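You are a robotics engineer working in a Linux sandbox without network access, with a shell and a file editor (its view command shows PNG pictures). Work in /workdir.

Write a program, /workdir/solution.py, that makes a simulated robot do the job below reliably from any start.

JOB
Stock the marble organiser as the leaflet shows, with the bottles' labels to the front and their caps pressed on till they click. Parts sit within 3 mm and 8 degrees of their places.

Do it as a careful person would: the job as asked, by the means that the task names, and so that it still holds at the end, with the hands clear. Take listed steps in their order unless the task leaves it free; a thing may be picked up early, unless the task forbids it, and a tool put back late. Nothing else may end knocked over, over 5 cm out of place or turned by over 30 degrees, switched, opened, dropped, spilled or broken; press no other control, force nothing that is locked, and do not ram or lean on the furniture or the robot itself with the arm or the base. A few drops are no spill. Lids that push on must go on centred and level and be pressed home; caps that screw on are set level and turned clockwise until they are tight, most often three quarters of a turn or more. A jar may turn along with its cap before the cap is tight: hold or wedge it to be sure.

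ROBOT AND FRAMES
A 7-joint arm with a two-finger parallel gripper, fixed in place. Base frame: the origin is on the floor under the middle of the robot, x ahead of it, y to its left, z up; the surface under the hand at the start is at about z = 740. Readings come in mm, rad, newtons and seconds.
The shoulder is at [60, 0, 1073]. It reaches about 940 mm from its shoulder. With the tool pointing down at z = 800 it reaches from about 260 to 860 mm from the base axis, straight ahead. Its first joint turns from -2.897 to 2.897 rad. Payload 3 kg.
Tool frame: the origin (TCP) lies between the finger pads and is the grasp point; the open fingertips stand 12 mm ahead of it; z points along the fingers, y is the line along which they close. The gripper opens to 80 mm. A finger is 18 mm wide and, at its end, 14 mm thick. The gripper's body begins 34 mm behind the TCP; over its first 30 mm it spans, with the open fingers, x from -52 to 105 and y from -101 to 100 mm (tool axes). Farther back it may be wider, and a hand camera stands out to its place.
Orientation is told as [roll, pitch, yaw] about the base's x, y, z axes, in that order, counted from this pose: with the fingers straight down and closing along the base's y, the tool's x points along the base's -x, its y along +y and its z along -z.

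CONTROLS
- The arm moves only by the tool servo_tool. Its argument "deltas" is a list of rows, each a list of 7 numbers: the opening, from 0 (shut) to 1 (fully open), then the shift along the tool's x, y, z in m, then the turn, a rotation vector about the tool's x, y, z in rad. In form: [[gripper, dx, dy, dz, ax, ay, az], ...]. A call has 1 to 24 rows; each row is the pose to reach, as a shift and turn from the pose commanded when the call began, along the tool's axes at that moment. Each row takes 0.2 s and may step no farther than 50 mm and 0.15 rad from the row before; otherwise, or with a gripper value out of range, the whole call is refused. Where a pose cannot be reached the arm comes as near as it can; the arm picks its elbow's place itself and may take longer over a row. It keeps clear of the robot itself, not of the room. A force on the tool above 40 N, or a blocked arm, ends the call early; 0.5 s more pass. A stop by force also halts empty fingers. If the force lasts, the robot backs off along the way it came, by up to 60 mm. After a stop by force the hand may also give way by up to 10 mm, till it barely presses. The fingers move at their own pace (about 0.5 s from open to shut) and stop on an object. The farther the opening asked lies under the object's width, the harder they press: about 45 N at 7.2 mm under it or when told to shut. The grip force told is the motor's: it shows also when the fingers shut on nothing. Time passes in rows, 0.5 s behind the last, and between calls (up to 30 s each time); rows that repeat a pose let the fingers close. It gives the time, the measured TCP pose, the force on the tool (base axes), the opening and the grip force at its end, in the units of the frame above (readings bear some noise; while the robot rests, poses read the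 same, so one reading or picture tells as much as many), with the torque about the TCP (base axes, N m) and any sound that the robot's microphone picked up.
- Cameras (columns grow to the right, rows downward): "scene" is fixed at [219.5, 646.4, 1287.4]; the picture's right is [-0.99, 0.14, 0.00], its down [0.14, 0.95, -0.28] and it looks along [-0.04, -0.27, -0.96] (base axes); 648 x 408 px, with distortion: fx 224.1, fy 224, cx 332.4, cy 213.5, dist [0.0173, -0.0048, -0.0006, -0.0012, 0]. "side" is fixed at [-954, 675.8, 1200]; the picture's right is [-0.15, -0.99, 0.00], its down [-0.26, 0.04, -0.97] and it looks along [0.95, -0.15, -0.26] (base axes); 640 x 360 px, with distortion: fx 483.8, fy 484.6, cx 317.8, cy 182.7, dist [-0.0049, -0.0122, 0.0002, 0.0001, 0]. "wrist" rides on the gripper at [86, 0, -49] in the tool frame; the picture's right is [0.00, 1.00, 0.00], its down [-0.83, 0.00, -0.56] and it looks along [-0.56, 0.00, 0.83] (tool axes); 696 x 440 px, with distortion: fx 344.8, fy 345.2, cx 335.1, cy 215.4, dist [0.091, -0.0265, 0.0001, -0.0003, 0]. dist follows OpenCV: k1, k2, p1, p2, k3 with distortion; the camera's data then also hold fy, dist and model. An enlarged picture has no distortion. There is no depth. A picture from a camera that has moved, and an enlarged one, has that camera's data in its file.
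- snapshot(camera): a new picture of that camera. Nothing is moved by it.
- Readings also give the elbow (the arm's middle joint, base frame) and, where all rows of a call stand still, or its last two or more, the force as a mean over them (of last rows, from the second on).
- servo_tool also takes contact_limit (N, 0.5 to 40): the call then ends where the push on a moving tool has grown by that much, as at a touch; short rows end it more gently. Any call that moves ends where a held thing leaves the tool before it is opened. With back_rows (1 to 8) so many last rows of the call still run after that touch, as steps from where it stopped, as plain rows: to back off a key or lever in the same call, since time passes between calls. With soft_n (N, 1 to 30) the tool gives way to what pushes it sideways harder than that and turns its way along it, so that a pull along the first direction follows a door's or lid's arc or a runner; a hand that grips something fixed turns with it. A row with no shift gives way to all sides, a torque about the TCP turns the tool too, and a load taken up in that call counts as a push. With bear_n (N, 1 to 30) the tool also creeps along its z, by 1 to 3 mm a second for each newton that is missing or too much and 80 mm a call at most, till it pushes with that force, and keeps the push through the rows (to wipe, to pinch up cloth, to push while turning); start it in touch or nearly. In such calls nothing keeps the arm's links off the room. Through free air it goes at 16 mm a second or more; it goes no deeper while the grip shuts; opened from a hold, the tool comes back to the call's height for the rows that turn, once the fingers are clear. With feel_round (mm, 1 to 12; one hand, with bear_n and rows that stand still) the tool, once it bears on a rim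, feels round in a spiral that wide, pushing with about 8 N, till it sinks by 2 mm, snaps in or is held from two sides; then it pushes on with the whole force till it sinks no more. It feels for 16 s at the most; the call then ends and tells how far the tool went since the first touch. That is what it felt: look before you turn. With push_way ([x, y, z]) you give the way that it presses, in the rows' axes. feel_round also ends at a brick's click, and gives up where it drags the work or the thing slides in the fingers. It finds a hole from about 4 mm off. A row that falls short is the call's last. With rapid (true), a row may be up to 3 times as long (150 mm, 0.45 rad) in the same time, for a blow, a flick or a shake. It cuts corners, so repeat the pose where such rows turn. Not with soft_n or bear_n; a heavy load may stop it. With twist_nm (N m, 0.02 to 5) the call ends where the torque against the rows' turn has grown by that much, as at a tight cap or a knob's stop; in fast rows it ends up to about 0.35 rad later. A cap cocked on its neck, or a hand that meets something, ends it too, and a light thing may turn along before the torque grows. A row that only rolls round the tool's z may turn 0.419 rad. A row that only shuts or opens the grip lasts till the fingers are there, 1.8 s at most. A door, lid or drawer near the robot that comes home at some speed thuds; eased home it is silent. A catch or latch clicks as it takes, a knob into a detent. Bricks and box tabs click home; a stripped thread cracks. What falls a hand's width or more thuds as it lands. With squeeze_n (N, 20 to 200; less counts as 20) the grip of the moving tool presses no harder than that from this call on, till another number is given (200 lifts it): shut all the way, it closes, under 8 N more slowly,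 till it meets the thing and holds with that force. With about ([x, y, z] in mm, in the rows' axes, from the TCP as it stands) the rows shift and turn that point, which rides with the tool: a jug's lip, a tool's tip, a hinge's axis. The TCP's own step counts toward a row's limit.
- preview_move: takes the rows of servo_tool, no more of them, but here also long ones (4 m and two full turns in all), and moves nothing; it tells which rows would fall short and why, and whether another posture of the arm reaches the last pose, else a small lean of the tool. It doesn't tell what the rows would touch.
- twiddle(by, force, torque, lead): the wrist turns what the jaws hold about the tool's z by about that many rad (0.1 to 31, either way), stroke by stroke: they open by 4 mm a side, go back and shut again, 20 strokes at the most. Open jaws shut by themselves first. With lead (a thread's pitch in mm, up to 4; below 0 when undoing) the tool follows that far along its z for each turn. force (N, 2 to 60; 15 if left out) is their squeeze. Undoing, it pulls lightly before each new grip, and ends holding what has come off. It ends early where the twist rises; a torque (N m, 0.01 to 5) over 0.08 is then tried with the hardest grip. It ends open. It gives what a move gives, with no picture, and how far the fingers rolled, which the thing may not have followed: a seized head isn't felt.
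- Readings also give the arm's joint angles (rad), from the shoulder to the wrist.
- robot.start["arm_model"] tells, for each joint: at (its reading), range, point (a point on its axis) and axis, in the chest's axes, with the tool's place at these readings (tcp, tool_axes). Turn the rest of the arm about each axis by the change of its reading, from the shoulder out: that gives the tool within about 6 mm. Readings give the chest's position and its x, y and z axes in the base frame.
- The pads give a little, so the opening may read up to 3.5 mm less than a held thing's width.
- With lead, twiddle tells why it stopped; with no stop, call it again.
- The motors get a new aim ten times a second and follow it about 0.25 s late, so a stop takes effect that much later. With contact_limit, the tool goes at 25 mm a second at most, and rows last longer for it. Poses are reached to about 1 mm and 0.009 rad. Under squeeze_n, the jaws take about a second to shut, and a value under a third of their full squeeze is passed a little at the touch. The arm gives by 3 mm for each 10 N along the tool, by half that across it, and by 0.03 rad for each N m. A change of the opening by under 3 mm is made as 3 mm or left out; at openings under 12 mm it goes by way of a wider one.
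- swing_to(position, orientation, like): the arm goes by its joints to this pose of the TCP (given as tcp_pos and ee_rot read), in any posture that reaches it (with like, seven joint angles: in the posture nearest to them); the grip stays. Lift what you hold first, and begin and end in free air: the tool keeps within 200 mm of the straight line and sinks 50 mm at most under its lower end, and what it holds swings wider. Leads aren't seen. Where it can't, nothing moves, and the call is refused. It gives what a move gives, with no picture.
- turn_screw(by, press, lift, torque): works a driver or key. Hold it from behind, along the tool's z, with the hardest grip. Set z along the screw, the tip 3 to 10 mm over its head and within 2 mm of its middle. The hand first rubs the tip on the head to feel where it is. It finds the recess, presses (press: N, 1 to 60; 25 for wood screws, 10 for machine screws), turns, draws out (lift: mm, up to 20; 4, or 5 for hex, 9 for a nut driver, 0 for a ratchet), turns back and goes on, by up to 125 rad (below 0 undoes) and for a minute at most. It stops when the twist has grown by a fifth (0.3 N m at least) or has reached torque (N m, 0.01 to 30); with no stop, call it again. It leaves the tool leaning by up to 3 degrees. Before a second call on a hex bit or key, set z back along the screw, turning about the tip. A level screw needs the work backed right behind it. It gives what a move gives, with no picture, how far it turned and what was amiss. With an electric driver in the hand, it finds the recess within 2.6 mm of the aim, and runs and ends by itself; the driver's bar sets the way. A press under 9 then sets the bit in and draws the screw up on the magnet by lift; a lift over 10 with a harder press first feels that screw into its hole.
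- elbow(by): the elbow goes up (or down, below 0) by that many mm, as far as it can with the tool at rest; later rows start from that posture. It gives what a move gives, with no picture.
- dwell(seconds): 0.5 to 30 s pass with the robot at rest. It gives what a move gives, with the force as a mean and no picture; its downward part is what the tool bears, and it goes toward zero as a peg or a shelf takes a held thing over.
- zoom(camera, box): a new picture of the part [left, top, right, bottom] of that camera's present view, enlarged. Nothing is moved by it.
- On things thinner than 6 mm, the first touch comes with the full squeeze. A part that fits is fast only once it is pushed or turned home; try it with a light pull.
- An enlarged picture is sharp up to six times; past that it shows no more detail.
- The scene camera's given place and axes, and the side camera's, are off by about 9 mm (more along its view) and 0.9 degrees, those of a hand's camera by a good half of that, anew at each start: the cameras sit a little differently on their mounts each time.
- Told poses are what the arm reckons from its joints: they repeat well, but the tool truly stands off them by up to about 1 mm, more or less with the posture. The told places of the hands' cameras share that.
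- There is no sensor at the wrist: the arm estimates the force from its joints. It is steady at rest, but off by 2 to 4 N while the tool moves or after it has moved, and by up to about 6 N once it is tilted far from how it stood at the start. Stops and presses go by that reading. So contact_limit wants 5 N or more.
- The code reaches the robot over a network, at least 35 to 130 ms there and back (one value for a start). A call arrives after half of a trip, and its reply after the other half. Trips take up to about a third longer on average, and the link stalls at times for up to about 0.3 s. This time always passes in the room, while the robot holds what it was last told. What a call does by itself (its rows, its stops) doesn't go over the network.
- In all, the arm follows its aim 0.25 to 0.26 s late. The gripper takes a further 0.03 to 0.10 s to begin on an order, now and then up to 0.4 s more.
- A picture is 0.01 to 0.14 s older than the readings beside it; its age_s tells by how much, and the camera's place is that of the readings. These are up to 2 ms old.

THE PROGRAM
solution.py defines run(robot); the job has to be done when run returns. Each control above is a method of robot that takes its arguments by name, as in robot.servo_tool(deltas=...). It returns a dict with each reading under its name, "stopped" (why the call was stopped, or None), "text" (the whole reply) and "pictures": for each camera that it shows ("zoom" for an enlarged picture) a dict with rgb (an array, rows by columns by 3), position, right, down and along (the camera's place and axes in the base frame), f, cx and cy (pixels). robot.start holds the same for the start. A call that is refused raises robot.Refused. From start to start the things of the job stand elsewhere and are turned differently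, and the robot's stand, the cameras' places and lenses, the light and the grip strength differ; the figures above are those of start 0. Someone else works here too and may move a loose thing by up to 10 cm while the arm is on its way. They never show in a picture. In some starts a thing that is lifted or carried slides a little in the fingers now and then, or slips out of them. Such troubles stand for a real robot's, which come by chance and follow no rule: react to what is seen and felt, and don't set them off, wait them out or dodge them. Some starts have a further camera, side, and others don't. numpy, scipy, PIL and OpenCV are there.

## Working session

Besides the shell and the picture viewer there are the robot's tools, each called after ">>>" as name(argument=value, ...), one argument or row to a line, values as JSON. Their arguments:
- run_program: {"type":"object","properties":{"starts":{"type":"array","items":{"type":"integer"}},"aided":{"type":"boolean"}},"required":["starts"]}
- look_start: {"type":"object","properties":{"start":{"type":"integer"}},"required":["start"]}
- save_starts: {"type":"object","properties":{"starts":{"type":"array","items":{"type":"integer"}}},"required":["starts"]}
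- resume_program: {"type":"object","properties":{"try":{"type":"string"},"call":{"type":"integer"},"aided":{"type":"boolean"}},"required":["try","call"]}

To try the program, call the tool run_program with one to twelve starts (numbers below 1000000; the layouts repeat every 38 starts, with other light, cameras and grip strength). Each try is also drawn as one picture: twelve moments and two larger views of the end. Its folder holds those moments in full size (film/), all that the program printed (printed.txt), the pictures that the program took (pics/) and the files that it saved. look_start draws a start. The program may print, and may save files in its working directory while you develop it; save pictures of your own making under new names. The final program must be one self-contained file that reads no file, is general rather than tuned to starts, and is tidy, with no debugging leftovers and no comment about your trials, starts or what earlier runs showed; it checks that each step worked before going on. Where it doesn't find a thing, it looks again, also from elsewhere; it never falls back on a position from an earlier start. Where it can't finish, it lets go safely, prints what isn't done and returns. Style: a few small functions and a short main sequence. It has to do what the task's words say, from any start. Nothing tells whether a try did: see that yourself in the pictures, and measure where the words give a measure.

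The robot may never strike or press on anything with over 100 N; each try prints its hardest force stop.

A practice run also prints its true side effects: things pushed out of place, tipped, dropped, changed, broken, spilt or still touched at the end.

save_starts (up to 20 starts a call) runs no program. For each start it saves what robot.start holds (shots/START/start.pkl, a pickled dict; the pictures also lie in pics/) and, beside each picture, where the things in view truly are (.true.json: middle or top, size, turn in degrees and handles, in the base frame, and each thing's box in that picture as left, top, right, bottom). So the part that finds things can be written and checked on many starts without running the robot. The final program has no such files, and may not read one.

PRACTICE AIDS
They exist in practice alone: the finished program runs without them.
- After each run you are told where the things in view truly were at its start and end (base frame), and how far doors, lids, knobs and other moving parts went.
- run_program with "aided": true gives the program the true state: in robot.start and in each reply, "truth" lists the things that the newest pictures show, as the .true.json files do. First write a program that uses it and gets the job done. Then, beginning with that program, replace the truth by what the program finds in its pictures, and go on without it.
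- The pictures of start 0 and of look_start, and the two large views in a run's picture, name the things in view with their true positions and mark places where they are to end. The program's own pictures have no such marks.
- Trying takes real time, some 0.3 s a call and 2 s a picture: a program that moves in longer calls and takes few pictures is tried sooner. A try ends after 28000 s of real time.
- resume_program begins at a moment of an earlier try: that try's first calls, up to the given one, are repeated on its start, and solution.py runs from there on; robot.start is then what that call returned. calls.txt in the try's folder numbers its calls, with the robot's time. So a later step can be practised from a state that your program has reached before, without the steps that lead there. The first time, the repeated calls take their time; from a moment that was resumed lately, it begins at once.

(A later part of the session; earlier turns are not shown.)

```bash
cd /workdir; cat src/d_see.py
```

```text
# ---------------------------------------------------------------- pictures

def sample(image, pixels, how=cv2.INTER_LINEAR):
    """Values of an image at a two-dimensional array of pixel places; zero outside it."""
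    return cv2.remap(image, pixels.astype(np.float32), None, how)


class View:
    """A picture with the place of its camera and the things of the hand that show in it."""

    def __init__(self, picture, fingers=(), mount=np.eye(4), bias=np.zeros(3)):
        self.told = shift(*(picture['position'] - bias))
        self.told[:3, :3] = Rotation.from_matrix(np.c_[picture['right'], picture['down'], picture['along']]).as_matrix()
        self.pose = self.told @ mount
        self.focal, self.middle = [picture['f'], picture.get('fy', picture['f'])], [picture['cx'], picture['cy']]
        self.lens = picture.get('dist', [0] * 5)
        self.image = np.float32(picture['rgb'] / 255) ** 2.2
        self.free = np.zeros(self.image.shape[:2], np.uint8)
        self.free[2:-2, 2:-2] = 1
        for block in fingers:
            self.paint(self.free, block, 0)

    def project(self, points):
        local = (points - self.pose[:3, 3]) @ self.pose[:3, :3]
        flat = local[..., :2] / np.maximum(local[..., 2:], 1)
        x, y = np.clip(flat[..., 0], -1.3, 1.3), np.clip(flat[..., 1], -1, 1)
        r2, (k1, k2, p1, p2) = x * x + y * y, self.lens[:4]
        radial = r2 * (k1 + k2 * r2) + 2 * (p1 * y + p2 * x)
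        return (flat + np.stack([x * radial + p2 * r2, y * radial + p1 * r2], -1)) * self.focal + self.middle

    def paint(self, mask, corners, value):
        corners = corners.reshape(-1, 3)
        if ((corners - self.pose[:3, 3]) @ self.pose[:3, 2]).max() > 1:
            hull = cv2.convexHull(np.int32(np.clip(self.project(corners), -30000, 30000).round()))
            cv2.fillConvexPoly(mask, hull, value)

    def takes_in(self, thing):
        at = self.project(apply(thing.pose, thing.corners))
        return (at.max(0) > 0).all() and (at.min(0) < self.free.shape[::-1]).all()

    def name_colours(self, grey):
        """Gives each pixel the number of its colour in COLOURS, counted from 1."""
        r, g, b = np.moveaxis(np.log(cv2.blur(self.image, (3, 3)) / grey + 0.02) / 2.2, 2, 0)
        hue, strength, light = np.degrees(np.arctan2(g - b, r - g)), np.hypot(r - g, g - b), (r + g + b) / 3
        self.colours = np.zeros_like(self.free)
        for number, (h0, h1, s0, s1, l0, l1) in enumerate(COLOURS.values(), 1):
            within = ((hue - h0) % 360 <= h1 - h0) & (s0 <= strength) & (strength < s1) & (l0 < light) & (light < l1)
            self.colours[within] = number

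    def shows(self, colour):
        return np.uint8(self.colours == 1 + list(COLOURS).index(colour))

    def covered(self, things):
        mask = np.zeros_like(self.free)
        for thing in things:
            for block in thing.blocks if thing.pose is not None else ():
                self.paint(mask, apply(thing.pose, block), 1)
        return mask

    def open_to(self, thing, others):
        """Mask of the picture where nothing is known to stand in front of a thing."""
        return self.free & ~self.covered(o for o in others if o is not thing and hides(o, thing, self.pose))


def hides(other, thing, camera):
    if other.pose is None or other.name == 'organiser':
        return False
    if thing.name == 'organiser' or other.pose[2, 3] > thing.pose[2, 3] + 25:
        return True
    return apart(other.pose, camera) < apart(thing.pose, camera) and thing.pose[2, 3] < other.pose[2, 3] + 25


def block_edges(block, eye, step):
    """Points along the edges of a convex block that show from eye, and the edges' directions."""
    low, high = block
    after = np.roll(block, -1, 1)
    facing = (np.cross(after[0] - low, high - low) * (eye - low)).sum(1) > 0
    top, side = facing | (eye[2] > high[0, 2]), facing != np.roll(facing, 1)
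    starts, ends = np.r_[high[top], low[facing], low[side]], np.r_[after[1][top], after[0][facing], high[side]]
    counts = np.ceil(norm(ends - starts, axis=1) / step).astype(int)
    edge = np.repeat(np.arange(len(counts)), counts)
    share = (np.arange(len(edge)) - (np.cumsum(counts) - counts)[edge] + 0.5) / counts[edge]
    return starts[edge] + share[:, None] * (ends - starts)[edge], unit(ends - starts)[edge]


def outline(view, thing, others):
    """The edge points of a thing (in its own frame) that a view shows, and their normals in the picture."""
    mask, eye, found = view.open_to(thing, others), apply(inv(thing.pose), view.pose[:3, 3]), []
    edges = [(*block_edges(block, eye, max(2.5, thing.blocks[0][0, 0, 0] / 30)), block) for block in thing.blocks]
    if thing.marks is not None:
        points, ways, out = thing.marks
        facing = (unit(eye - points) * out).sum(1) > 0.25
        edges += [(points[facing], ways[facing], None)] * facing.any().item()
    for points, ways, block in edges[::-1]:
        at = view.project(apply(thing.pose, points))
        normals = unit(view.project(apply(thing.pose, points + 0.1 * ways)) - at)[:, ::-1] * [1, -1]
        across = at[:, None] + normals[:, None] * np.array([-3, 0, 3])[:, None]
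        keep = sample(mask, across, cv2.INTER_NEAREST).all(1)
        if 1.5 < thing.pose[2, 3] - TABLE < SLAB - 2 and thing.pose[2, 2] > 0.9:
            keep &= apply(thing.pose, points)[:, 2] > TABLE + SLAB + 1
        found.append((points[keep], normals[keep]))
        if block is not None:
            view.paint(mask, apply(thing.pose, block), 0)
    return [np.vstack(column) for column in zip(*found)]


def contrast(view, at, normals, offsets):
    """How sharply the colour changes at these offsets along each normal."""
    line = at[:, None] + np.r_[offsets[:2] - 1, offsets, offsets[-2:] + 1][:, None] * normals[:, None]
    colours = sum(sample(view.image, line + k * normals[:, None, ::-1] * [1, -1]) for k in (-1, 0, 1)) / 3
    level = uniform_filter1d(colours.mean(2, keepdims=True), 31, axis=1)[:, 2:-2]
    change = 110 * (colours[:, 4:] - colours[:, :-4]) / np.sqrt(level + 0.005)
    return np.sqrt((change ** 2).mean(2) + 3 * change.var(2))


def edge_pixels(sights, pose, mount_step):
    """Where the edge points fall for this pose of their thing and this step of the camera on its mount."""
    return np.vstack([view.project(apply(view.pose @ inv(view.pose @ nudge(mount_step)) @ pose, points))
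                      for view, points, _ in sights])


def search_step(strength, slopes, spread):
    """The step within about this spread that lays the most edge points on strong edges."""
    rows, middle = np.arange(len(slopes)), strength.shape[1] // 2
    best, random = np.zeros(len(spread)), np.random.default_rng(0)
    for scale in (1, 0.35, 0.12):
        steps = best + np.r_[[0 * best], random.uniform(-scale, scale, (1500, len(spread)))] * spread
        near = gaussian_filter1d(strength / (strength + 15), max(1, scale * middle / 10), axis=1)
        hits = np.clip(2 * steps @ slopes.T + middle + 0.5, 0, 2 * middle).astype(int)
        best = steps[near[rows, hits].sum(1).argmax()]
    return best


def settle_step(strength, slopes, spread, offsets):
    """The small step that pulls the edge points onto the edges next to them."""
    rows, step = np.arange(len(slopes)), np.zeros(len(spread))
    before, after = np.roll(strength, 1, 1), np.roll(strength, -1, 1)
    peaks = np.where((strength > before) & (strength >= after), strength ** 2 / (strength ** 2 + 200), 0)
    peaks[:, [0, -1]] = 0
    peaks *= strength / (strength.max(1, keepdims=True) + 1e-3)
    places = offsets + 0.25 * (after - before) / np.maximum(2 * strength - before - after, 1e-3)
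    for width in np.geomspace(offsets[-1] * 0.7, 0.8, 8):
        pull = peaks / (1 + ((places - (slopes @ step)[:, None]) / width) ** 2) ** 2
        nearest = pull.argmax(1)
        weighted = slopes.T * pull[rows, nearest]
        step = np.linalg.solve(weighted @ slopes + np.diag(4 / spread ** 2), weighted @ places[rows, nearest])
    return step


def align(thing, views, others, spread, widths=(0, 4, 3), pivot=None):
    """Moves a thing so that its edges lie on those in the views; returns the share of them that do.

    spread tells how far it may be off along and about the axes of pivot (else its own); six more terms
    free the camera on its mount. widths tells how many pixels far each pass looks; 0 searches the spread.
    """
    spread = np.r_[spread, np.zeros(12 - len(spread))]
    terms, pivot = np.flatnonzero(spread), thing.pose if pivot is None else pivot

    def moved(step):
        return pivot @ nudge(step[:6]) @ inv(pivot) @ thing.pose

    for width in widths:
        sights = [(view, *outline(view, thing, others)) for view in views if view.takes_in(thing)]
        sights = [sight for sight in sights if len(sight[1]) > 8]
        if not sights:
            return 0.0
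        at, normals = edge_pixels(sights, thing.pose, np.zeros(6)), np.vstack([sight[2] for sight in sights])
        slopes = np.array([((edge_pixels(sights, moved(step), step[6:]) - at) * normals).sum(1) * 1e4
                           for step in np.eye(12)[terms] * 1e-4]).T
        far = width or int(np.clip(np.percentile(abs(slopes) @ spread[terms], 80), 4, 70))
        offsets = np.arange(-far, far + 0.1, 0.5)
        strength = np.vstack([contrast(view, view.project(apply(thing.pose, points)), normal, offsets)
                              for view, points, normal in sights])
        step = np.zeros(12)
        step[terms] = (settle_step(strength, slopes, spread[terms], offsets) if width
                       else search_step(strength, slopes, spread[terms]))
        thing.pose = moved(step)
        for view in views:
            view.pose = view.pose @ nudge(step[6:])
    peak = strength[:, abs(offsets) <= 1].max(1)
    return np.sum((peak > 6) & (peak > 0.9 * strength.max(1))) / (len(peak) + 10)


def colour_share(thing, views, others):
    """The share of a thing's visible face that has its colour, and how many pixels of it are visible."""
    hits = total = 0
    for view in views:
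        mask = view.covered([thing]) & view.open_to(thing, others)
        hits, total = hits + np.count_nonzero(mask & view.shows(thing.colour)), total + np.count_nonzero(mask)
    return hits / (total + 1), total


def label_turn(bottle, views, others):
    """The turn about its axis that brings a bottle's -y to the middle of its label."""
    angles = np.radians(np.arange(-180, 180, 2))
    normals = np.c_[np.sin(angles), -np.cos(angles), 0 * angles]
    points = apply(bottle.pose, 14 * normals[:, None] + np.outer(np.arange(22, 42, 2), [0, 0, 1]))
    paper, weight = np.zeros((2, len(angles)))
    for view in views:
        sight, pixels = view.pose[:3, 3] - points, view.project(points)
        facing = (unit(sight) * (normals @ bottle.pose[:3, :3].T)[:, None]).sum(2) - 0.15
        worth = sample(view.open_to(bottle, others), pixels) * facing.clip(0) * (300 / norm(sight, axis=2)) ** 2
        paper += (worth * (1 - 2 * sample(np.float32(view.shows(bottle.colour)), pixels))).sum(1)
        weight += worth.sum(1)
    fit = np.clip((LABEL / 2 - abs(wrap(angles - angles[:, None]))) / 0.25, -1, 1) @ (paper / (weight + 1))
    return angles[fit.argmax()]


# ---------------------------------------------------------------- finding things

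CELL = 3.0
GRID = np.dstack(np.meshgrid(np.arange(-700, 700, CELL), np.arange(-215, 520, CELL), 0.0))


def table_grey(views, frame):
    spots = apply(frame, GRID[10:170:6, 50:-50:6])
    return np.median(np.vstack([sample(v.image, v.project(spots))[sample(v.free, v.project(spots)) > 0]
                                for v in views]), axis=0)


def organiser_guess(view, organiser):
    """The best match in a view for the slab with its dark recesses: its score and its pose."""
    step = 4.0
    plane = np.dstack(np.meshgrid(np.arange(-300, 1100, step), np.arange(-1000, 1000, step), TABLE + SLAB))
    grey = sample(np.sqrt(view.image.mean(2)) * view.free, view.project(plane))
    matches = []
    for yaw in np.radians(np.arange(-180, 180, 3)):
        window, pattern = np.zeros((2, 111, 111), np.float32)
        for image, block, value in [(window, box(368, 236, 0, 0), 1), (pattern, organiser.blocks[0], 1),
                                    *((pattern, rim, 0) for rim in organiser.blocks[1:])]:
            cv2.fillConvexPoly(image, np.int32((apply(turn(z=yaw), block[0])[:, :2] / step + 55).round()), value)
        n = window.sum()
        pattern = (pattern - pattern.sum() / n) * window
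        variance = cv2.filter2D(grey ** 2, -1, window) - cv2.filter2D(grey, -1, window) ** 2 / n
        score = cv2.filter2D(grey, -1, pattern) / np.sqrt((pattern ** 2).sum() * (variance.clip(0) + n * 4e-4))
        matches.append((score.max(), standing(*plane.reshape(-1, 3)[score.argmax(), :2], TABLE, yaw)))
    return max(matches, key=lambda match: match[0])


def colour_map(thing, heights, views, others, frame):
    """For each cell of GRID: how well the views agree that the space over it has the thing's colour."""
    votes, voters = np.zeros((2, len(heights), *GRID.shape[:2]), np.float32)
    for view in views:
        unexplained = view.free & ~view.covered(o for o in others if o is not thing and o.grip)
        marks = cv2.merge([view.shows(thing.colour) & unexplained, unexplained])
        for k, height in enumerate(heights):
            pixels = view.project(apply(frame, GRID[::4, ::4] + [1.5 * CELL, 1.5 * CELL, height]))
            pixels = cv2.resize(np.float32(pixels), None, fx=4, fy=4)[:GRID.shape[0], :GRID.shape[1]]
            seen = sample(marks, pixels, cv2.INTER_NEAREST)
            votes[k] += seen[..., 0]
            voters[k] += seen[..., 1]
    return ((votes / (voters + 0.7)) ** 2).mean(0)


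def footprint_kernel(corners):
    """A kernel that rewards colour within a footprint and punishes it in a band around."""
    half = int(abs(corners).max() / CELL) + 5
    inside = np.zeros((2 * half + 1,) * 2, np.uint8)
    cv2.fillConvexPoly(inside, cv2.convexHull(np.int32((corners / CELL + half).round())), 1)
    band = cv2.dilate(inside, np.ones((9, 9))) - cv2.dilate(inside, np.ones((3, 3)))
    return np.float32(inside / inside.sum() - 0.7 * band / band.sum())


def candidates(thing, views, others, frame):
    """Likely poses of a thing on the table, by its colour and footprint, the likeliest first."""
    body, turns = thing.blocks[0], np.radians([0] if thing.round else np.arange(0, 180, 6))
    if thing.name == 'leaflet':
        body, turns = box(405, 60, 5, 40, y=45), np.radians(np.arange(-40, 41, 4))
    heights = np.interp([0.2, 0.5, 0.8], [0, 1], [body[..., 2].min(), body[..., 2].max()])
    agreement = colour_map(thing, heights, views, others, frame)
    scores = np.array([cv2.filter2D(agreement, -1, footprint_kernel(apply(turn(z=yaw), body.reshape(-1, 3))[:, :2]))
                       for yaw in turns])
    for other in others:
        if other is not thing and other.pose is not None and (thing.name, other.name) != ('card', 'stand'):
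            cells = apply(inv(other.pose) @ frame, GRID)
            scores[:, ((cells > other.corners.min(0) - 4) & (cells < other.corners.max(0) + 4))[..., :2].all(2)] = -1
    while scores.max() > 0.06:
        k, row, column = np.unravel_index(scores.argmax(), scores.shape)
        yield frame @ standing(*GRID[row, column, :2], 4 * (thing.name == 'card'), turns[k])
        scores[:, norm(GRID - GRID[row, column], axis=2) < 25] = -1


def spot(thing, views, others, frame):
    """Sets a thing's pose to the candidate that fits the views best, or to None if none fits."""
    best, best_pose, far = 0.45, None, 25 if thing.name == 'leaflet' else 6
    for pose in islice(candidates(thing, views, others, frame), 6):
        trial = replace(thing, pose=pose, marks=None if thing.labelled else thing.marks)
        support = align(trial, views, others, [far, far, 0, 0, 0, 0 if thing.round else 0.12], (0, 0, 4, 3))
        if support > best and colour_share(trial, views, others)[0] > 0.2:
            best, best_pose = support, trial.pose
        if best > 0.7:
            break
    thing.pose = best_pose
    return best
```

```bash
cd /workdir; cat src/e_kin.py src/f_plan.py
```

```text
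# ---------------------------------------------------------------- the arm's geometry

SHOULDER = np.array([60.0, 0, 1073])
UPPER_ARM, FOREARM, WRIST = np.array([82.5, 0, 316]), np.array([-82.5, 0, 384]), np.array([-88, 0, 206.9])
LINKS = [(SHOULDER, 2), ((), 1), ((), 2), (UPPER_ARM, 1), (FOREARM, 2), ((), 1), (WRIST, 2)]
REACH = 716.0


def link_poses(joints):
    """The poses of the seven links for each of a stack of postures; the last link's is the tool's."""
    poses = [np.eye(4)]
    for (offset, axis), angles in zip(LINKS, joints.T):
        link = np.tile(shift(*offset), (len(angles), 1, 1))
        link[:, :3, :3] = Rotation.from_rotvec(np.outer(angles, np.eye(3)[axis])).as_matrix()
        poses.append(poses[-1] @ link)
    return np.array(poses[1:])


def flat_posture(poses):
    """Joint angles, as if the arm lay in one upright plane, and the wrist's place from the shoulder."""
    a, b, along = norm(UPPER_ARM), norm(FOREARM), poses[:, :3, 2]
    flange = poses[:, :3, 3] - WRIST[2] * along - SHOULDER
    across = unit(np.cross(flange, along))
    wrist = flange + WRIST[0] * np.cross(along, across)
    d = norm(wrist, axis=1)
    lean = -np.arccos(np.clip((a * a + d * d - b * b) / (2 * a * d), -1, 1)) - np.arcsin(UPPER_ARM[0] / a)
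    bend = np.arccos(np.clip((d * d - a * a - b * b) / (2 * a * b), -1, 1))
    bend += np.arcsin(UPPER_ARM[0] / a) - np.arcsin(FOREARM[0] / b)
    pitch = np.arccos((wrist * along).sum(1) / d) - lean - bend
    spin = wrap(np.arctan2((across * poses[:, :3, 0]).sum(1), (across * poses[:, :3, 1]).sum(1)), -np.pi / 4)
    base = np.arctan2(wrist[:, 1], wrist[:, 0])
    return np.c_[base, lean + np.arccos(wrist[:, 2] / d), 0 * d, bend, 0 * d, pitch, spin], wrist


def posture(poses):
    """The joint angles next to the flat posture that reach each pose."""
    joints = flat_posture(poses)[0]
    for _ in range(12):
        links = link_poses(joints)
        axes = np.array([link[:, :3, axis] for link, (_, axis) in zip(links, LINKS)])
        slopes = np.dstack([np.cross(axes, links[-1, :, :3, 3] - links[:, :, :3, 3]) / 300, axes]).transpose(1, 2, 0)
        miss = np.c_[(poses - links[-1])[:, :3, 3] / 300, rotvec(poses @ inv(links[-1]))]
        joints += np.clip((np.linalg.pinv(slopes, 0.01) @ miss[..., None])[..., 0], -0.25, 0.25)
    return joints


def in_reach(poses):
    joints, wrist = flat_posture(poses)
    d = norm(wrist, axis=1)
    return ((d < REACH) & (d > 225) & (norm(wrist[:, :2], axis=1) > 130) & (abs(joints[:, 0]) < 2.7)
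            & (joints[:, 5] > -0.3) & (abs(joints[:, 6] + np.pi / 4) < 2.7))


# ---------------------------------------------------------------- clearance

def finger_blocks(opening, extra=0.0):
    return [box(18 + 2 * extra, width + 2 * extra, low, high + extra, y=side * (opening + width) / 2)
            for side in (-1, 1) for width, low, high in ((14.5, -8, 12), (20, -18, -8), (26, -34, -18))]


def skin(blocks, step=7.0):
    """Points spread over the faces of some blocks."""
    points = []
    for low, high in blocks:
        counts = np.ceil(norm(np.roll(low, -1, 0) - low, axis=1) / step).astype(int)
        low, high = (np.vstack([np.linspace(a, b, n, endpoint=False)
                                for a, b, n in zip(ring, np.roll(ring, -1, 0), counts)]) for ring in (low, high))
        points.append(np.linspace(low, high, 2 + int(norm(high[0] - low[0]) / step)).reshape(-1, 3))
        points += [np.linspace(ring, ring.mean(0), 4)[1:3].reshape(-1, 3) for ring in (low, high)]
    return np.vstack(points)


HAND = np.r_[skin([box(40, 202, -46, -34), box(14, 202, -34, -34), box(24, 40, -60, -44, x=-41), box(40, 30, -84, -46, x=91)]),
             skin([box(64, 202, -108, -60), box(76, 30, -90, -60, x=38), drum(180, -145, -108)], 20)]


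def hand_points(opening):
    return np.r_[HAND, skin(finger_blocks(opening), 5)]


class Relief:
    """Height maps of some things, with the things widened by each of three margins."""
    CELL, MARGINS = 1.5, (2, 6, 14)

    def __init__(self, things):
        slices = []
        for thing in things:
            for block in thing.blocks if thing.pose is not None else ():
                rings = np.linspace(*apply(thing.pose, block), 20 if thing.name == 'leaflet' else 2)
                slices += [np.r_[pair] for pair in zip(rings, rings[1:])]
        heights = np.zeros((1600, 1600), np.float32)
        for corners in sorted(slices, key=lambda c: c[:, 2].max()):
            cv2.fillConvexPoly(heights, cv2.convexHull(self.cells(corners)), corners[:, 2].max())
        self.maps = [cv2.dilate(heights, cv2.getStructuringElement(cv2.MORPH_ELLIPSE, (2 * n + 1,) * 2))
                     for n in (round(margin / self.CELL) for margin in self.MARGINS)]

    def cells(self, points):
        return np.int32(np.clip(points[..., :2] / self.CELL + [500.5, 800.5], 0, 1599))

    def room(self, poses, points):
        """For each margin and each tool pose: how far these points and the wrist stay above the things."""
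        wrist = flat_posture(poses)[1][:, None] + SHOULDER + drum(170, -80, -80)[0]
        points = np.concatenate([apply(poses, points), wrist], 1)
        cells = self.cells(points)
        room = np.array([(points[..., 2] - level[cells[..., 1], cells[..., 0]]).min(1) for level in self.maps])
        return np.where(points[..., 2].min(1) > TABLE + 1.5, room, -99)


def raised(poses, by):
    return shift(z=by) @ poses


def hand_costs(poses, opening, relief):
    """What it costs to bring the hand straight down to each pose: more the tighter, infinite if it can't be."""
    costs = np.full(poses.shape[:-2], np.inf)
    poses, flat = poses.reshape(-1, 4, 4), costs.reshape(-1)
    for batch in np.array_split(np.flatnonzero(in_reach(poses) & in_reach(raised(poses, HOVER))), 6):
        if len(batch):
            room = relief.room(poses[batch], hand_points(opening))
            flat[batch] = (np.where(room[0] < 2, np.inf, 0) + 2 * np.clip(1 - room[1] / 6, 0, 1) + 0.6 * (room[2] < 12)
                           + 0.05 * abs(flat_posture(poses[batch])[0][:, 6]))
    return costs


def route(start, end, points, relief, middle):
    """Poses between which the arm can swing with these points of the hand well clear of the things."""
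    options = []
    for via, level in product(([], [middle]), range(760, 1150, 25)):
        stops = np.array([raised(pose, max(0, level - pose[2, 3])) for pose in [start, *via, end]])
        joints = posture(stops)
        path = link_poses(np.vstack([np.linspace(a, b, 60) for a, b in zip(joints, joints[1:])]))[-1]
        room = min(relief.room(path, points)[2].min(), apply(path, points)[..., 2].min() - TABLE)
        options.append((in_reach(stops).all(), min(room, 22), -len(options), stops))
        if options[-1][:2] == (True, 22):
            break
    return max(options)[-1]


# ---------------------------------------------------------------- choosing a grip

HOVER = 60.0


@dataclass
class Plan:
    grasp: np.ndarray       # the tool in the part's frame, as it takes the part
    opening: float
    hold: np.ndarray        # the same once the part has lined up with the fingers
    target: np.ndarray      # where the part goes: in the host's frame, or on the table if staged
    staged: bool


def holds(part):
    """Tool poses on a part by heading and variant, and what each variant costs."""
    length = np.ptp(part.corners[:, 0])
    variants = [(pitch, grip, x) for pitch in np.radians(np.arange(-45, 46, 7.5)) for grip in enumerate(part.grip[1:])
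                for x in ({0, 7 * np.sign(pitch) * (abs(pitch) > 0.5)} if part.round
                          else np.array([0, -0.22, 0.22, -0.44, 0.44]) * (length - 10))]
    poses = np.array([shift(x, 0, height) @ turn(y=pitch) @ DOWN for pitch, (_, height), x in variants])
    costs = np.array([4 * abs(pitch) + 8 * pitch ** 2 + rank + abs(x) / (2 if part.round else 20)
                      for pitch, (rank, _), x in variants])
    return np.array([turn(z=yaw) @ poses for yaw in np.radians(np.arange(0, 360, 15 if part.round else 180))]), costs


def pick_options(part, poses, around):
    """The cost of taking a part by each hold, with the grasp and opening to use; flat parts may be taken askew."""
    options, itself = [], Relief([part])
    for roll in np.radians([0] if part.round or part.name == 'card' else [0, -8, 8, -16, 16, -24, 24]):
        opening = min(80, part.grip[0] + 16 + 45 * abs(roll))
        grasps = shift(y=6 * roll, z=abs(roll) * part.grip[0] / 2) @ turn(x=roll) @ poses
        costs = hand_costs(part.pose @ grasps, opening, around) + 3 * (roll != 0) + 15 * abs(roll)
        fine = np.isfinite(costs)
        if fine.any():
            costs[fine] += np.where(itself.room(part.pose @ grasps[fine], hand_points(opening))[0] < 1, np.inf, 0)
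        options.append((costs, grasps, opening))
    return options


def seat(part):
    """The pose, in its host's frame, in which a part is let go."""
    return shift(*part.place) @ shift(z=7 + 25 * part.lean) @ turn(x=part.lean) @ shift(z=-7)


def free_spots(part, around, frame):
    """Places on the table with room all round, well within reach; the roomiest first."""
    spots = apply(frame, GRID[15:150:5, 60:-60:5].reshape(-1, 3))
    cells, radius = around.cells(spots), norm(spots[:, :2] - SHOULDER[:2], axis=1)
    room = cv2.distanceTransform(np.uint8(around.maps[0] == 0), cv2.DIST_L2, 5)[cells[:, 1], cells[:, 0]] * around.CELL
    room -= norm(part.corners[:, :2], axis=1).max()
    inside = apply(inv(frame), spots)[:, 1] + 205 - norm(part.corners[:, :2], axis=1).max() > 25
    score = np.where((room > 10) & inside & (radius > 370) & (radius < 730),
                     np.minimum(room, 70) - 0.04 * norm(spots - part.pose[:3, 3], axis=1), -np.inf)
    while np.isfinite(score.max()):
        yield spots[score.argmax()]
        score[norm(spots - spots[score.argmax()], axis=1) < 70] = -np.inf


def choose(part, around, frame, stage=False):
    """The cheapest way to take a part and set it in its place, or else on the table for a better grip."""
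    poses, costs = holds(part)
    picks = pick_options(part, poses, around)
    pick_costs = np.min([option[0] for option in picks], axis=0) + costs
    headings = np.arange(len(poses))
    ways = [(seat(part), False, 0.0)] * (not stage)
    ways += [(standing(*spot, yaw), True, 7.0) for spot in islice(free_spots(part, around, frame), 3)
             for yaw in ([0] if part.round else np.radians(np.arange(0, 180, 30))) if part.name != 'card']
    best, plan = np.inf, None
    for target, staged, extra in ways:
        if pick_costs.min() + extra >= best:
            break
        drop_costs = hand_costs((target if staged else part.host.pose @ target) @ poses, part.grip[0] + 7, around)
        for k in headings if staged or part.name.split()[-1] not in ('bottle', 'card') else [0]:
            total = pick_costs + np.roll(drop_costs, -k, 0) + extra + costs * (not staged)
            if total.min() < best:
                best, at = total.min(), np.unravel_index(total.argmin(), total.shape)
                _, grasps, opening = min(picks, key=lambda option: option[0][at])
                plan = Plan(grasps[at], opening, poses[at], target @ turn(z=2 * np.pi * k / len(poses)), staged)
    return plan
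```

```bash
cd /workdir; cat src/g_arm.py src/h_job.py
```

```text
# ---------------------------------------------------------------- the arm

class Mishap(Exception):
    """A step did not work out."""


class Arm:
    """Moves the tool to poses in the base frame and keeps the latest readings."""

    def __init__(self, robot):
        self.robot, self.sounds, self.mount, self.bias = robot, [], np.eye(4), np.zeros(3)
        self.read(robot.start)
        self.aim, self.opening = self.pose, self.gap

    def read(self, reply):
        self.pose = shift(*reply['tcp_pos'])
        self.pose[:3, :3] = Rotation.from_euler('xyz', reply['ee_rot']).as_matrix() @ DOWN[:3, :3]
        self.gap, self.stopped = reply['finger_gap'], reply['stopped']
        self.sounds += [str(reply['heard'])] if reply.get('heard') else []

    def servo(self, steps, **limits):
        """Runs rows; after a stop the aim is as far along the last row as the tool has come."""
        self.read(self.robot.servo_tool(
            deltas=[[self.opening / 80, *map(float, step[:3] / 1000), *map(float, step[3:])] for step in steps], **limits))
        way, went = steps[-1][:3], (inv(self.aim) @ self.pose)[:3, 3]
        self.aim = self.aim @ nudge(steps[-1] * (went @ way / (way @ way + 1e-9) if self.stopped else 1))
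        if norm((self.aim - self.pose)[:3, 3]) > 6:
            self.aim = self.pose

    def line(self, target, pace=40.0, **limits):
        """Goes straight to a pose in rows of at most pace mm; tells whether it got there without a stop."""
        way = np.r_[(inv(self.aim) @ target)[:3, 3], rotvec(inv(self.aim) @ target)]
        count = int(np.clip(np.ceil(max(norm(way[:3]) / pace, norm(way[3:]) / 0.1)), 1, 24))
        self.servo(np.outer(np.arange(1, count + 1) / count, way), **limits)
        return not self.stopped and norm((target - self.pose)[:3, 3]) < 4

    def swing(self, target):
        self.read(self.robot.swing_to(
            position=target[:3, 3].tolist(), like=posture(target[None])[0].tolist(),
            orientation=Rotation.from_matrix((target @ DOWN)[:3, :3]).as_euler('xyz').tolist()))
        self.aim = self.pose if self.stopped else target
        return not self.stopped

    def grip(self, opening):
        self.opening = float(np.clip(opening, 0, 80))
        self.servo(np.zeros((1, 6)), squeeze_n=20)

    def view(self):
        picture = self.robot.snapshot(camera='wrist')['pictures']['wrist']
        view = View(picture, [apply(self.pose, block) for block in finger_blocks(self.gap, 1.5)], self.mount, self.bias)
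        view.tool = self.pose
        return view


# ---------------------------------------------------------------- looking

# Where the tool stands for a survey, in the organiser's frame, and which way the camera faces (degrees).
SURVEY = [(0, -130, 90), (-330, -120, 90), (-200, -40, 180), (-200, 230, 180), (-330, 280, 270), (-300, 40, 0),
          (0, 230, 270), (300, 40, 180), (330, 280, 270), (200, 230, 0), (200, -40, 0), (330, -120, 90)]


class Bench:
    """What is known of the things on the table, and the arm that works among them."""

    def __init__(self, robot):
        self.robot, self.arm = robot, Arm(robot)
        self.organiser, self.leaflet, self.stand, self.parts = furnish()
        self.things = [self.organiser, self.leaflet, self.stand, *self.parts]
        self.done = set()
        self.grey = self.held = self.hold = None

    def relief(self, without=None):
        return Relief([thing for thing in self.things if thing not in (without, self.held)])

    def look(self):
        view = self.arm.view()
        if self.grey is not None:
            view.name_colours(self.grey)
        if self.held:
            self.held.pose = self.arm.pose @ self.hold
        return view

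    def travel(self, target):
        """Takes the hand, with what it holds, up, across and down to a pose."""
        arm, points = self.arm, hand_points(self.arm.gap)
        if self.held:
            points = np.r_[points, apply(self.hold, skin(self.held.blocks))]
        middle = self.organiser.pose @ standing(0, -20, 120, np.pi / 2) @ DOWN
        first, *stops = route(arm.aim, target, points, self.relief(), middle)
        there = (first[2, 3] < arm.aim[2, 3] + 1 or arm.line(first)) and all(arm.swing(stop) for stop in stops)
        if not (there and (stops[-1][2, 3] < target[2, 3] + 1 or arm.line(target, 20))):
            raise Mishap(f'stopped on the way ({arm.stopped})')

    def look_from(self, x, y, z, heading):
        """A view with the tool upright at or near this place of the organiser's frame."""
        pose = self.organiser.pose @ standing(x, y, z, np.radians(heading)) @ DOWN
        out = pose[:2, 3] - SHOULDER[:2]
        pose[:2, 3] = SHOULDER[:2] + unit(out) * np.clip(norm(out), 340, 760)
        poses = np.array([raised(pose, up) @ turn(z=yaw) for up in range(0, 240, 30) for yaw in (0, -0.3, 0.3, -0.6, 0.6)])
        self.travel(poses[(in_reach(poses) & (self.relief().room(poses, hand_points(80))[2] > 25)).argmax()])
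        return self.look()

    def look_at(self, pose, headings, height):
        x, y, z = (inv(self.organiser.pose) @ pose)[:3, 3]
        back = 0.68 * (height + 49) - 86
        return [self.look_from(x - back * np.cos(np.radians(h)), y - back * np.sin(np.radians(h)), z + height, h)
                for h in headings]


def find_organiser(bench):
    """Finds the organiser roughly in the scene camera's picture, else by sweeping the hand's camera round."""
    arm = bench.arm
    arm.line(raised(arm.aim, max(0, 1045 - arm.aim[2, 3])))
    guesses = [organiser_guess(View(bench.robot.snapshot(camera='scene')['pictures']['scene']), bench.organiser)]
    for bearing in (0, -0.6, 0.6, 1.2, -1.2):
        if guesses[-1][0] > 0.6:
            break
        arm.swing(shift(*SHOULDER[:2]) @ turn(z=bearing) @ shift(400, 0, 1045) @ DOWN)
        guesses.append(organiser_guess(arm.view(), bench.organiser))
    bench.organiser.pose = max(guesses, key=lambda guess: guess[0])[1]


def calibrate(bench, views):
    """Fits the organiser's pose and the way the hand's camera sits on its mount to the slab's edges."""
    slopes = np.vstack([np.c_[view.tool[:3, :3], np.eye(3)[:, :2]] for view in views])
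    bench.arm.bias[:2] = np.linalg.lstsq(slopes, np.hstack([(v.told - v.tool)[:3, 3] for v in views]), rcond=None)[0][3:]
    for view in views:
        view.pose = view.told = shift(*-bench.arm.bias) @ view.told
    align(bench.organiser, views[:1], [], [25, 25, 0, 0, 0, 0.06], (0, 0, 4))
    spread = [8, 8, 0, 0, 0, 0.02, 6, 6, 6, 0.015, 0.015, 0.015]
    align(bench.organiser, views, [], spread, (12, 8, 4))
    bench.arm.mount = inv(views[0].told) @ views[0].pose
    bench.grey = table_grey(views, bench.organiser.pose)
    for view in views:
        view.name_colours(bench.grey)
    locate(bench, [bench.leaflet, *bench.parts], views)
    close = [bench.look_from(x, y, 135, h) for x, y, h in ((-50, 0, 0), (0, -20, 90), (50, 0, 180), (0, 20, 270))]
    if align(bench.organiser, views + close, bench.things, spread, (8, 4, 3)) < 0.7:
        raise Mishap('the organiser was not found')
    bench.arm.mount = inv(views[0].told) @ views[0].pose


def survey(bench):
    bench.arm.grip(80)
    return [bench.look_from(x, y, 305, heading) for x, y, heading in SURVEY]


def face(bench, part, views):
    """Turns a part's pose so that its -y is the side that has to face the front."""
    if part.labelled:
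        part.pose = part.pose @ turn(z=label_turn(part, views, bench.things))
        align(part, views, bench.things, [1, 1, 0, 0, 0, 0.25], (0, 4, 3))


def locate(bench, things, views):
    """Looks for some things in these views, the big ones first; those not found are left without a pose."""
    for thing in things:
        thing.pose = None
    for thing in sorted(things, key=lambda t: (t.closure, t.name == 'card', -np.ptp(t.corners, axis=0)[:2].prod())):
        spot(thing, views, bench.things, bench.organiser.pose)
        if thing.pose is not None:
            face(bench, thing, views)
            if thing.name == 'card':
                bench.stand.pose = raised(thing.pose, -4)


def strays(bench, view):
    """The loose parts that this view should show but that are not where they were."""
    missing = []
    for part in bench.parts:
        if part not in bench.done and part.pose is not None and view.takes_in(part):
            share, seen = colour_share(part, [view], bench.things)
            if part.name != 'card' and seen > 400 and share < 0.35 and align(replace(part), [view], [], [2, 2, 0, 0, 0, 0]) < 0.35:
                missing.append(part)
    return missing


def search(bench, lost):
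    """Looks round the place where a part last was; failing that, over the whole table."""
    loose = [part for part in bench.parts if part not in bench.done]
    if lost.pose is not None and apart(lost.pose, lost.goal) < 15:
        if in_place(bench, lost) or apart(lost.pose, lost.goal) < 3:
            return
    if lost.pose is not None:
        bench.arm.grip(80)
        views = bench.look_at(shift(*lost.pose[:2, 3], TABLE), (0, 90, 180, 270), 230)
        locate(bench, list({lost, *(part for view in views for part in strays(bench, view))}), views)
    if any(part.pose is None for part in loose):
        locate(bench, loose, survey(bench))


# ---------------------------------------------------------------- handling

def flat_spread(part, far, z=0.0):
    return [far, far, z, 0, 0, far / 25 if part.labelled else 0 if part.round else far / 60]


def take(bench, part, plan):
    """Comes over a part, makes sure of where it is, grips it and lifts it."""
    arm = bench.arm
    arm.grip(plan.opening)
    bench.travel(raised(part.pose @ plan.grasp, HOVER))
    views = [bench.look()]
    if align(part, views, bench.things, flat_spread(part, 4)) < 0.4 or strays(bench, views[0]):
        raise Mishap('things have moved')
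    if not arm.line(part.pose @ plan.grasp, 5, contact_limit=7):
        raise Mishap('the fingers met something')
    views.append(bench.look())
    if align(part, views, bench.things, flat_spread(part, 2, 1), (6, 3, 3)) < 0.35:
        raise Mishap('it has moved')
    arm.grip(0)
    if not -4 < arm.gap - part.grip[0] < 2.5:
        raise Mishap(f'the fingers closed to {arm.gap} mm')
    bench.held, bench.hold = part, lined_up(part, plan, inv(arm.pose) @ part.pose)
    bench.look()
    if not arm.line(raised(arm.aim, HOVER), 12):
        raise Mishap(f'stopped while lifting ({arm.stopped})')


def lined_up(part, plan, seen):
    """The part's pose in the hand once the fingers have centred and squared it."""
    hold = inv(plan.hold)
    hold[[0, 2], 3] += (seen - inv(plan.grasp))[[0, 2], 3]
    return hold @ turn(z=yaw_of(plan.grasp @ seen) * part.round)


def check_hold(bench, view):
    """Measures how the held part sits between the fingers."""
    part, tool = bench.held, bench.arm.pose
    support = align(replace(part), [view], [], [3, 0.7, 6, 0, 0.1, 0.1 * part.labelled], (0, 6, 3), tool)
    slide = inv(tool) @ part.pose @ inv(bench.hold)
    if support > 1.35 and (norm(slide[:3, 3]) > 2.5 or norm(rotvec(slide)) > 0.08):
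        bench.hold = inv(tool) @ part.pose


def sighted_target(bench, part, plan):
    """Looks from above the place: returns the tool's pose that sets the part there."""
    view = bench.look()
    check_hold(bench, view)
    if plan.staged:
        return plan.target @ inv(bench.hold)
    host = replace(part.host)
    others = [thing for thing in bench.things if thing is not part.host]
    if align(host, [view], others, [3, 3, 0.5, 0, 0, 0 if part.closure else 0.01], (6, 4, 3)) < 0.4:
        raise Mishap('its place is not to be seen')
    return host.pose @ plan.target @ inv(bench.hold)


def sink(bench, target, feel):
    """Lowers the held part along its own axis till it stands; tells whether it went all the way in."""
    arm, hold = bench.arm, bench.hold

    def above(by):
        return target @ hold @ shift(z=by) @ inv(hold)

    def height():
        return (inv(target @ hold) @ arm.pose @ hold)[2, 3]

    if arm.line(above(30), 10) and arm.line(above(14), 5, contact_limit=7):
        arm.line(above(0 if bench.held.lean else -3), 1.5, contact_limit=6)
    if height() > 4 and feel:
        arm.servo(np.zeros((3, 6)), bear_n=8, feel_round=4, push_way=(-hold[:3, 2]).tolist())
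        arm.aim = arm.pose
    return height() < 4


def set_down(bench, part, plan):
    """Carries the held part to its target, sets it in and lets go."""
    arm = bench.arm
    target = (plan.target if plan.staged else part.host.pose @ plan.target) @ inv(bench.hold)
    bench.travel(raised(target, 45))
    for attempt in range(4):
        target = sighted_target(bench, part, plan)
        if sink(bench, target, feel=attempt > 0 and not plan.staged):
            return let_go(bench)
        arm.line(raised(arm.aim, 15), 5)
        arm.line(raised(target, 45), 10)
    raise Mishap('it does not go in')


def let_go(bench):
    arm, part = bench.arm, bench.held
    part.pose, bench.held = arm.pose @ bench.hold, None
    arm.grip(arm.gap + 8)
    arm.line(shift(*HOVER * part.pose[:3, 2]) @ arm.aim, 10)


def press(bench, part):
    """Presses on a cap or lid from above with the shut fingers."""
    arm, click = bench.arm, part.name == 'cap'
    top = shift(*part.pose[:2, 3], part.top + 12)
    poses = np.array([top @ turn(z=yaw) @ DOWN for yaw in np.radians(np.arange(0, 360, 15))])
    pose = poses[hand_costs(raised(poses, 4), 0, bench.relief()).argmin()]
    arm.grip(0)
    bench.travel(raised(pose, 35))
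    for force in (25, 40) if click else (15,):
        arm.line(raised(pose, 5), 6, contact_limit=7)
        arm.line(raised(pose, -8 - 0.6 * force), 2.5, contact_limit=force)
        arm.line(raised(pose, 35), 10)
        if arm.sounds:
            break
    return bool(arm.sounds) or not click


def in_place(bench, part):
    """Looks at a part from the front; tells whether it sits where it belongs."""
    bench.arm.grip(80)
    views = bench.look_at(raised(part.goal, 0.5 * part.corners[:, 2].max()), (55, 125), 110)
    guess, part.pose = part.pose, part.goal @ turn(z=yaw_of(inv(part.goal) @ part.pose))
    face(bench, part, views)
    if align(part, views, bench.things, np.add(flat_spread(part, 1.5, 1), [0, 0, 0, 0.02, 0.02, 0]), (6, 4, 3)) < 0.55:
        part.pose = guess
        if align(part, views, bench.things, np.add(flat_spread(part, 4, 6), [0, 0, 0, 0.1, 0.1, 0]), (0, 0, 5, 3)) < 0.45:
            return False
    off = inv(part.goal) @ part.pose
    middle = [0, 0, 0.5 * part.corners[:, 2].max()]
    askew = abs(yaw_of(off)) if part.labelled else 0
    return norm(apply(off, middle) - middle) < 2.8 and tilt_of(off) < 0.1 and askew < 0.09


def stock(bench, part):
    """Brings one part to its place, looking for it anew after each mishap; tells whether it is there."""
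    for _ in range(4):
        try:
            if part.pose is None:
                raise Mishap('it is not to be seen')
            plan = choose(part, bench.relief(part), bench.organiser.pose)
            if plan is None:
                raise Mishap('there is no room to grip it')
            bench.arm.sounds.clear()
            take(bench, part, plan)
            set_down(bench, part, plan)
            if plan.staged:
                search(bench, part)
            elif (not part.closure or press(bench, part)) and in_place(bench, part):
                bench.done.add(part)
                return True
        except (Mishap, bench.robot.Refused) as mishap:
            print(f'{part.name}: {mishap}')
            recover(bench, part)
    return False


def recover(bench, part):
    arm = bench.arm
    if bench.held and arm.gap > part.grip[0] - 4:
        part.pose = arm.pose @ bench.hold
        spot = next(free_spots(part, bench.relief(), bench.organiser.pose))
        set_down(bench, part, Plan(None, 0, None, standing(*spot, yaw_of(part.pose)), True))
    else:
        bench.held = None
        arm.grip(max(arm.gap, part.grip[0] + 12))
        arm.line(raised(arm.aim, HOVER), 10)
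    search(bench, part)


def run(robot):
    bench = Bench(robot)
    find_organiser(bench)
    calibrate(bench, survey(bench))
    for part in bench.parts:
        if not part.closure or part.host in bench.done:
            stock(bench, part)
    bench.look_from(0, -20, 260, 90)
    left = [part.name for part in bench.parts if part not in bench.done]
    print('Not done: ' + ', '.join(left) if left else 'The organiser is stocked.')
```

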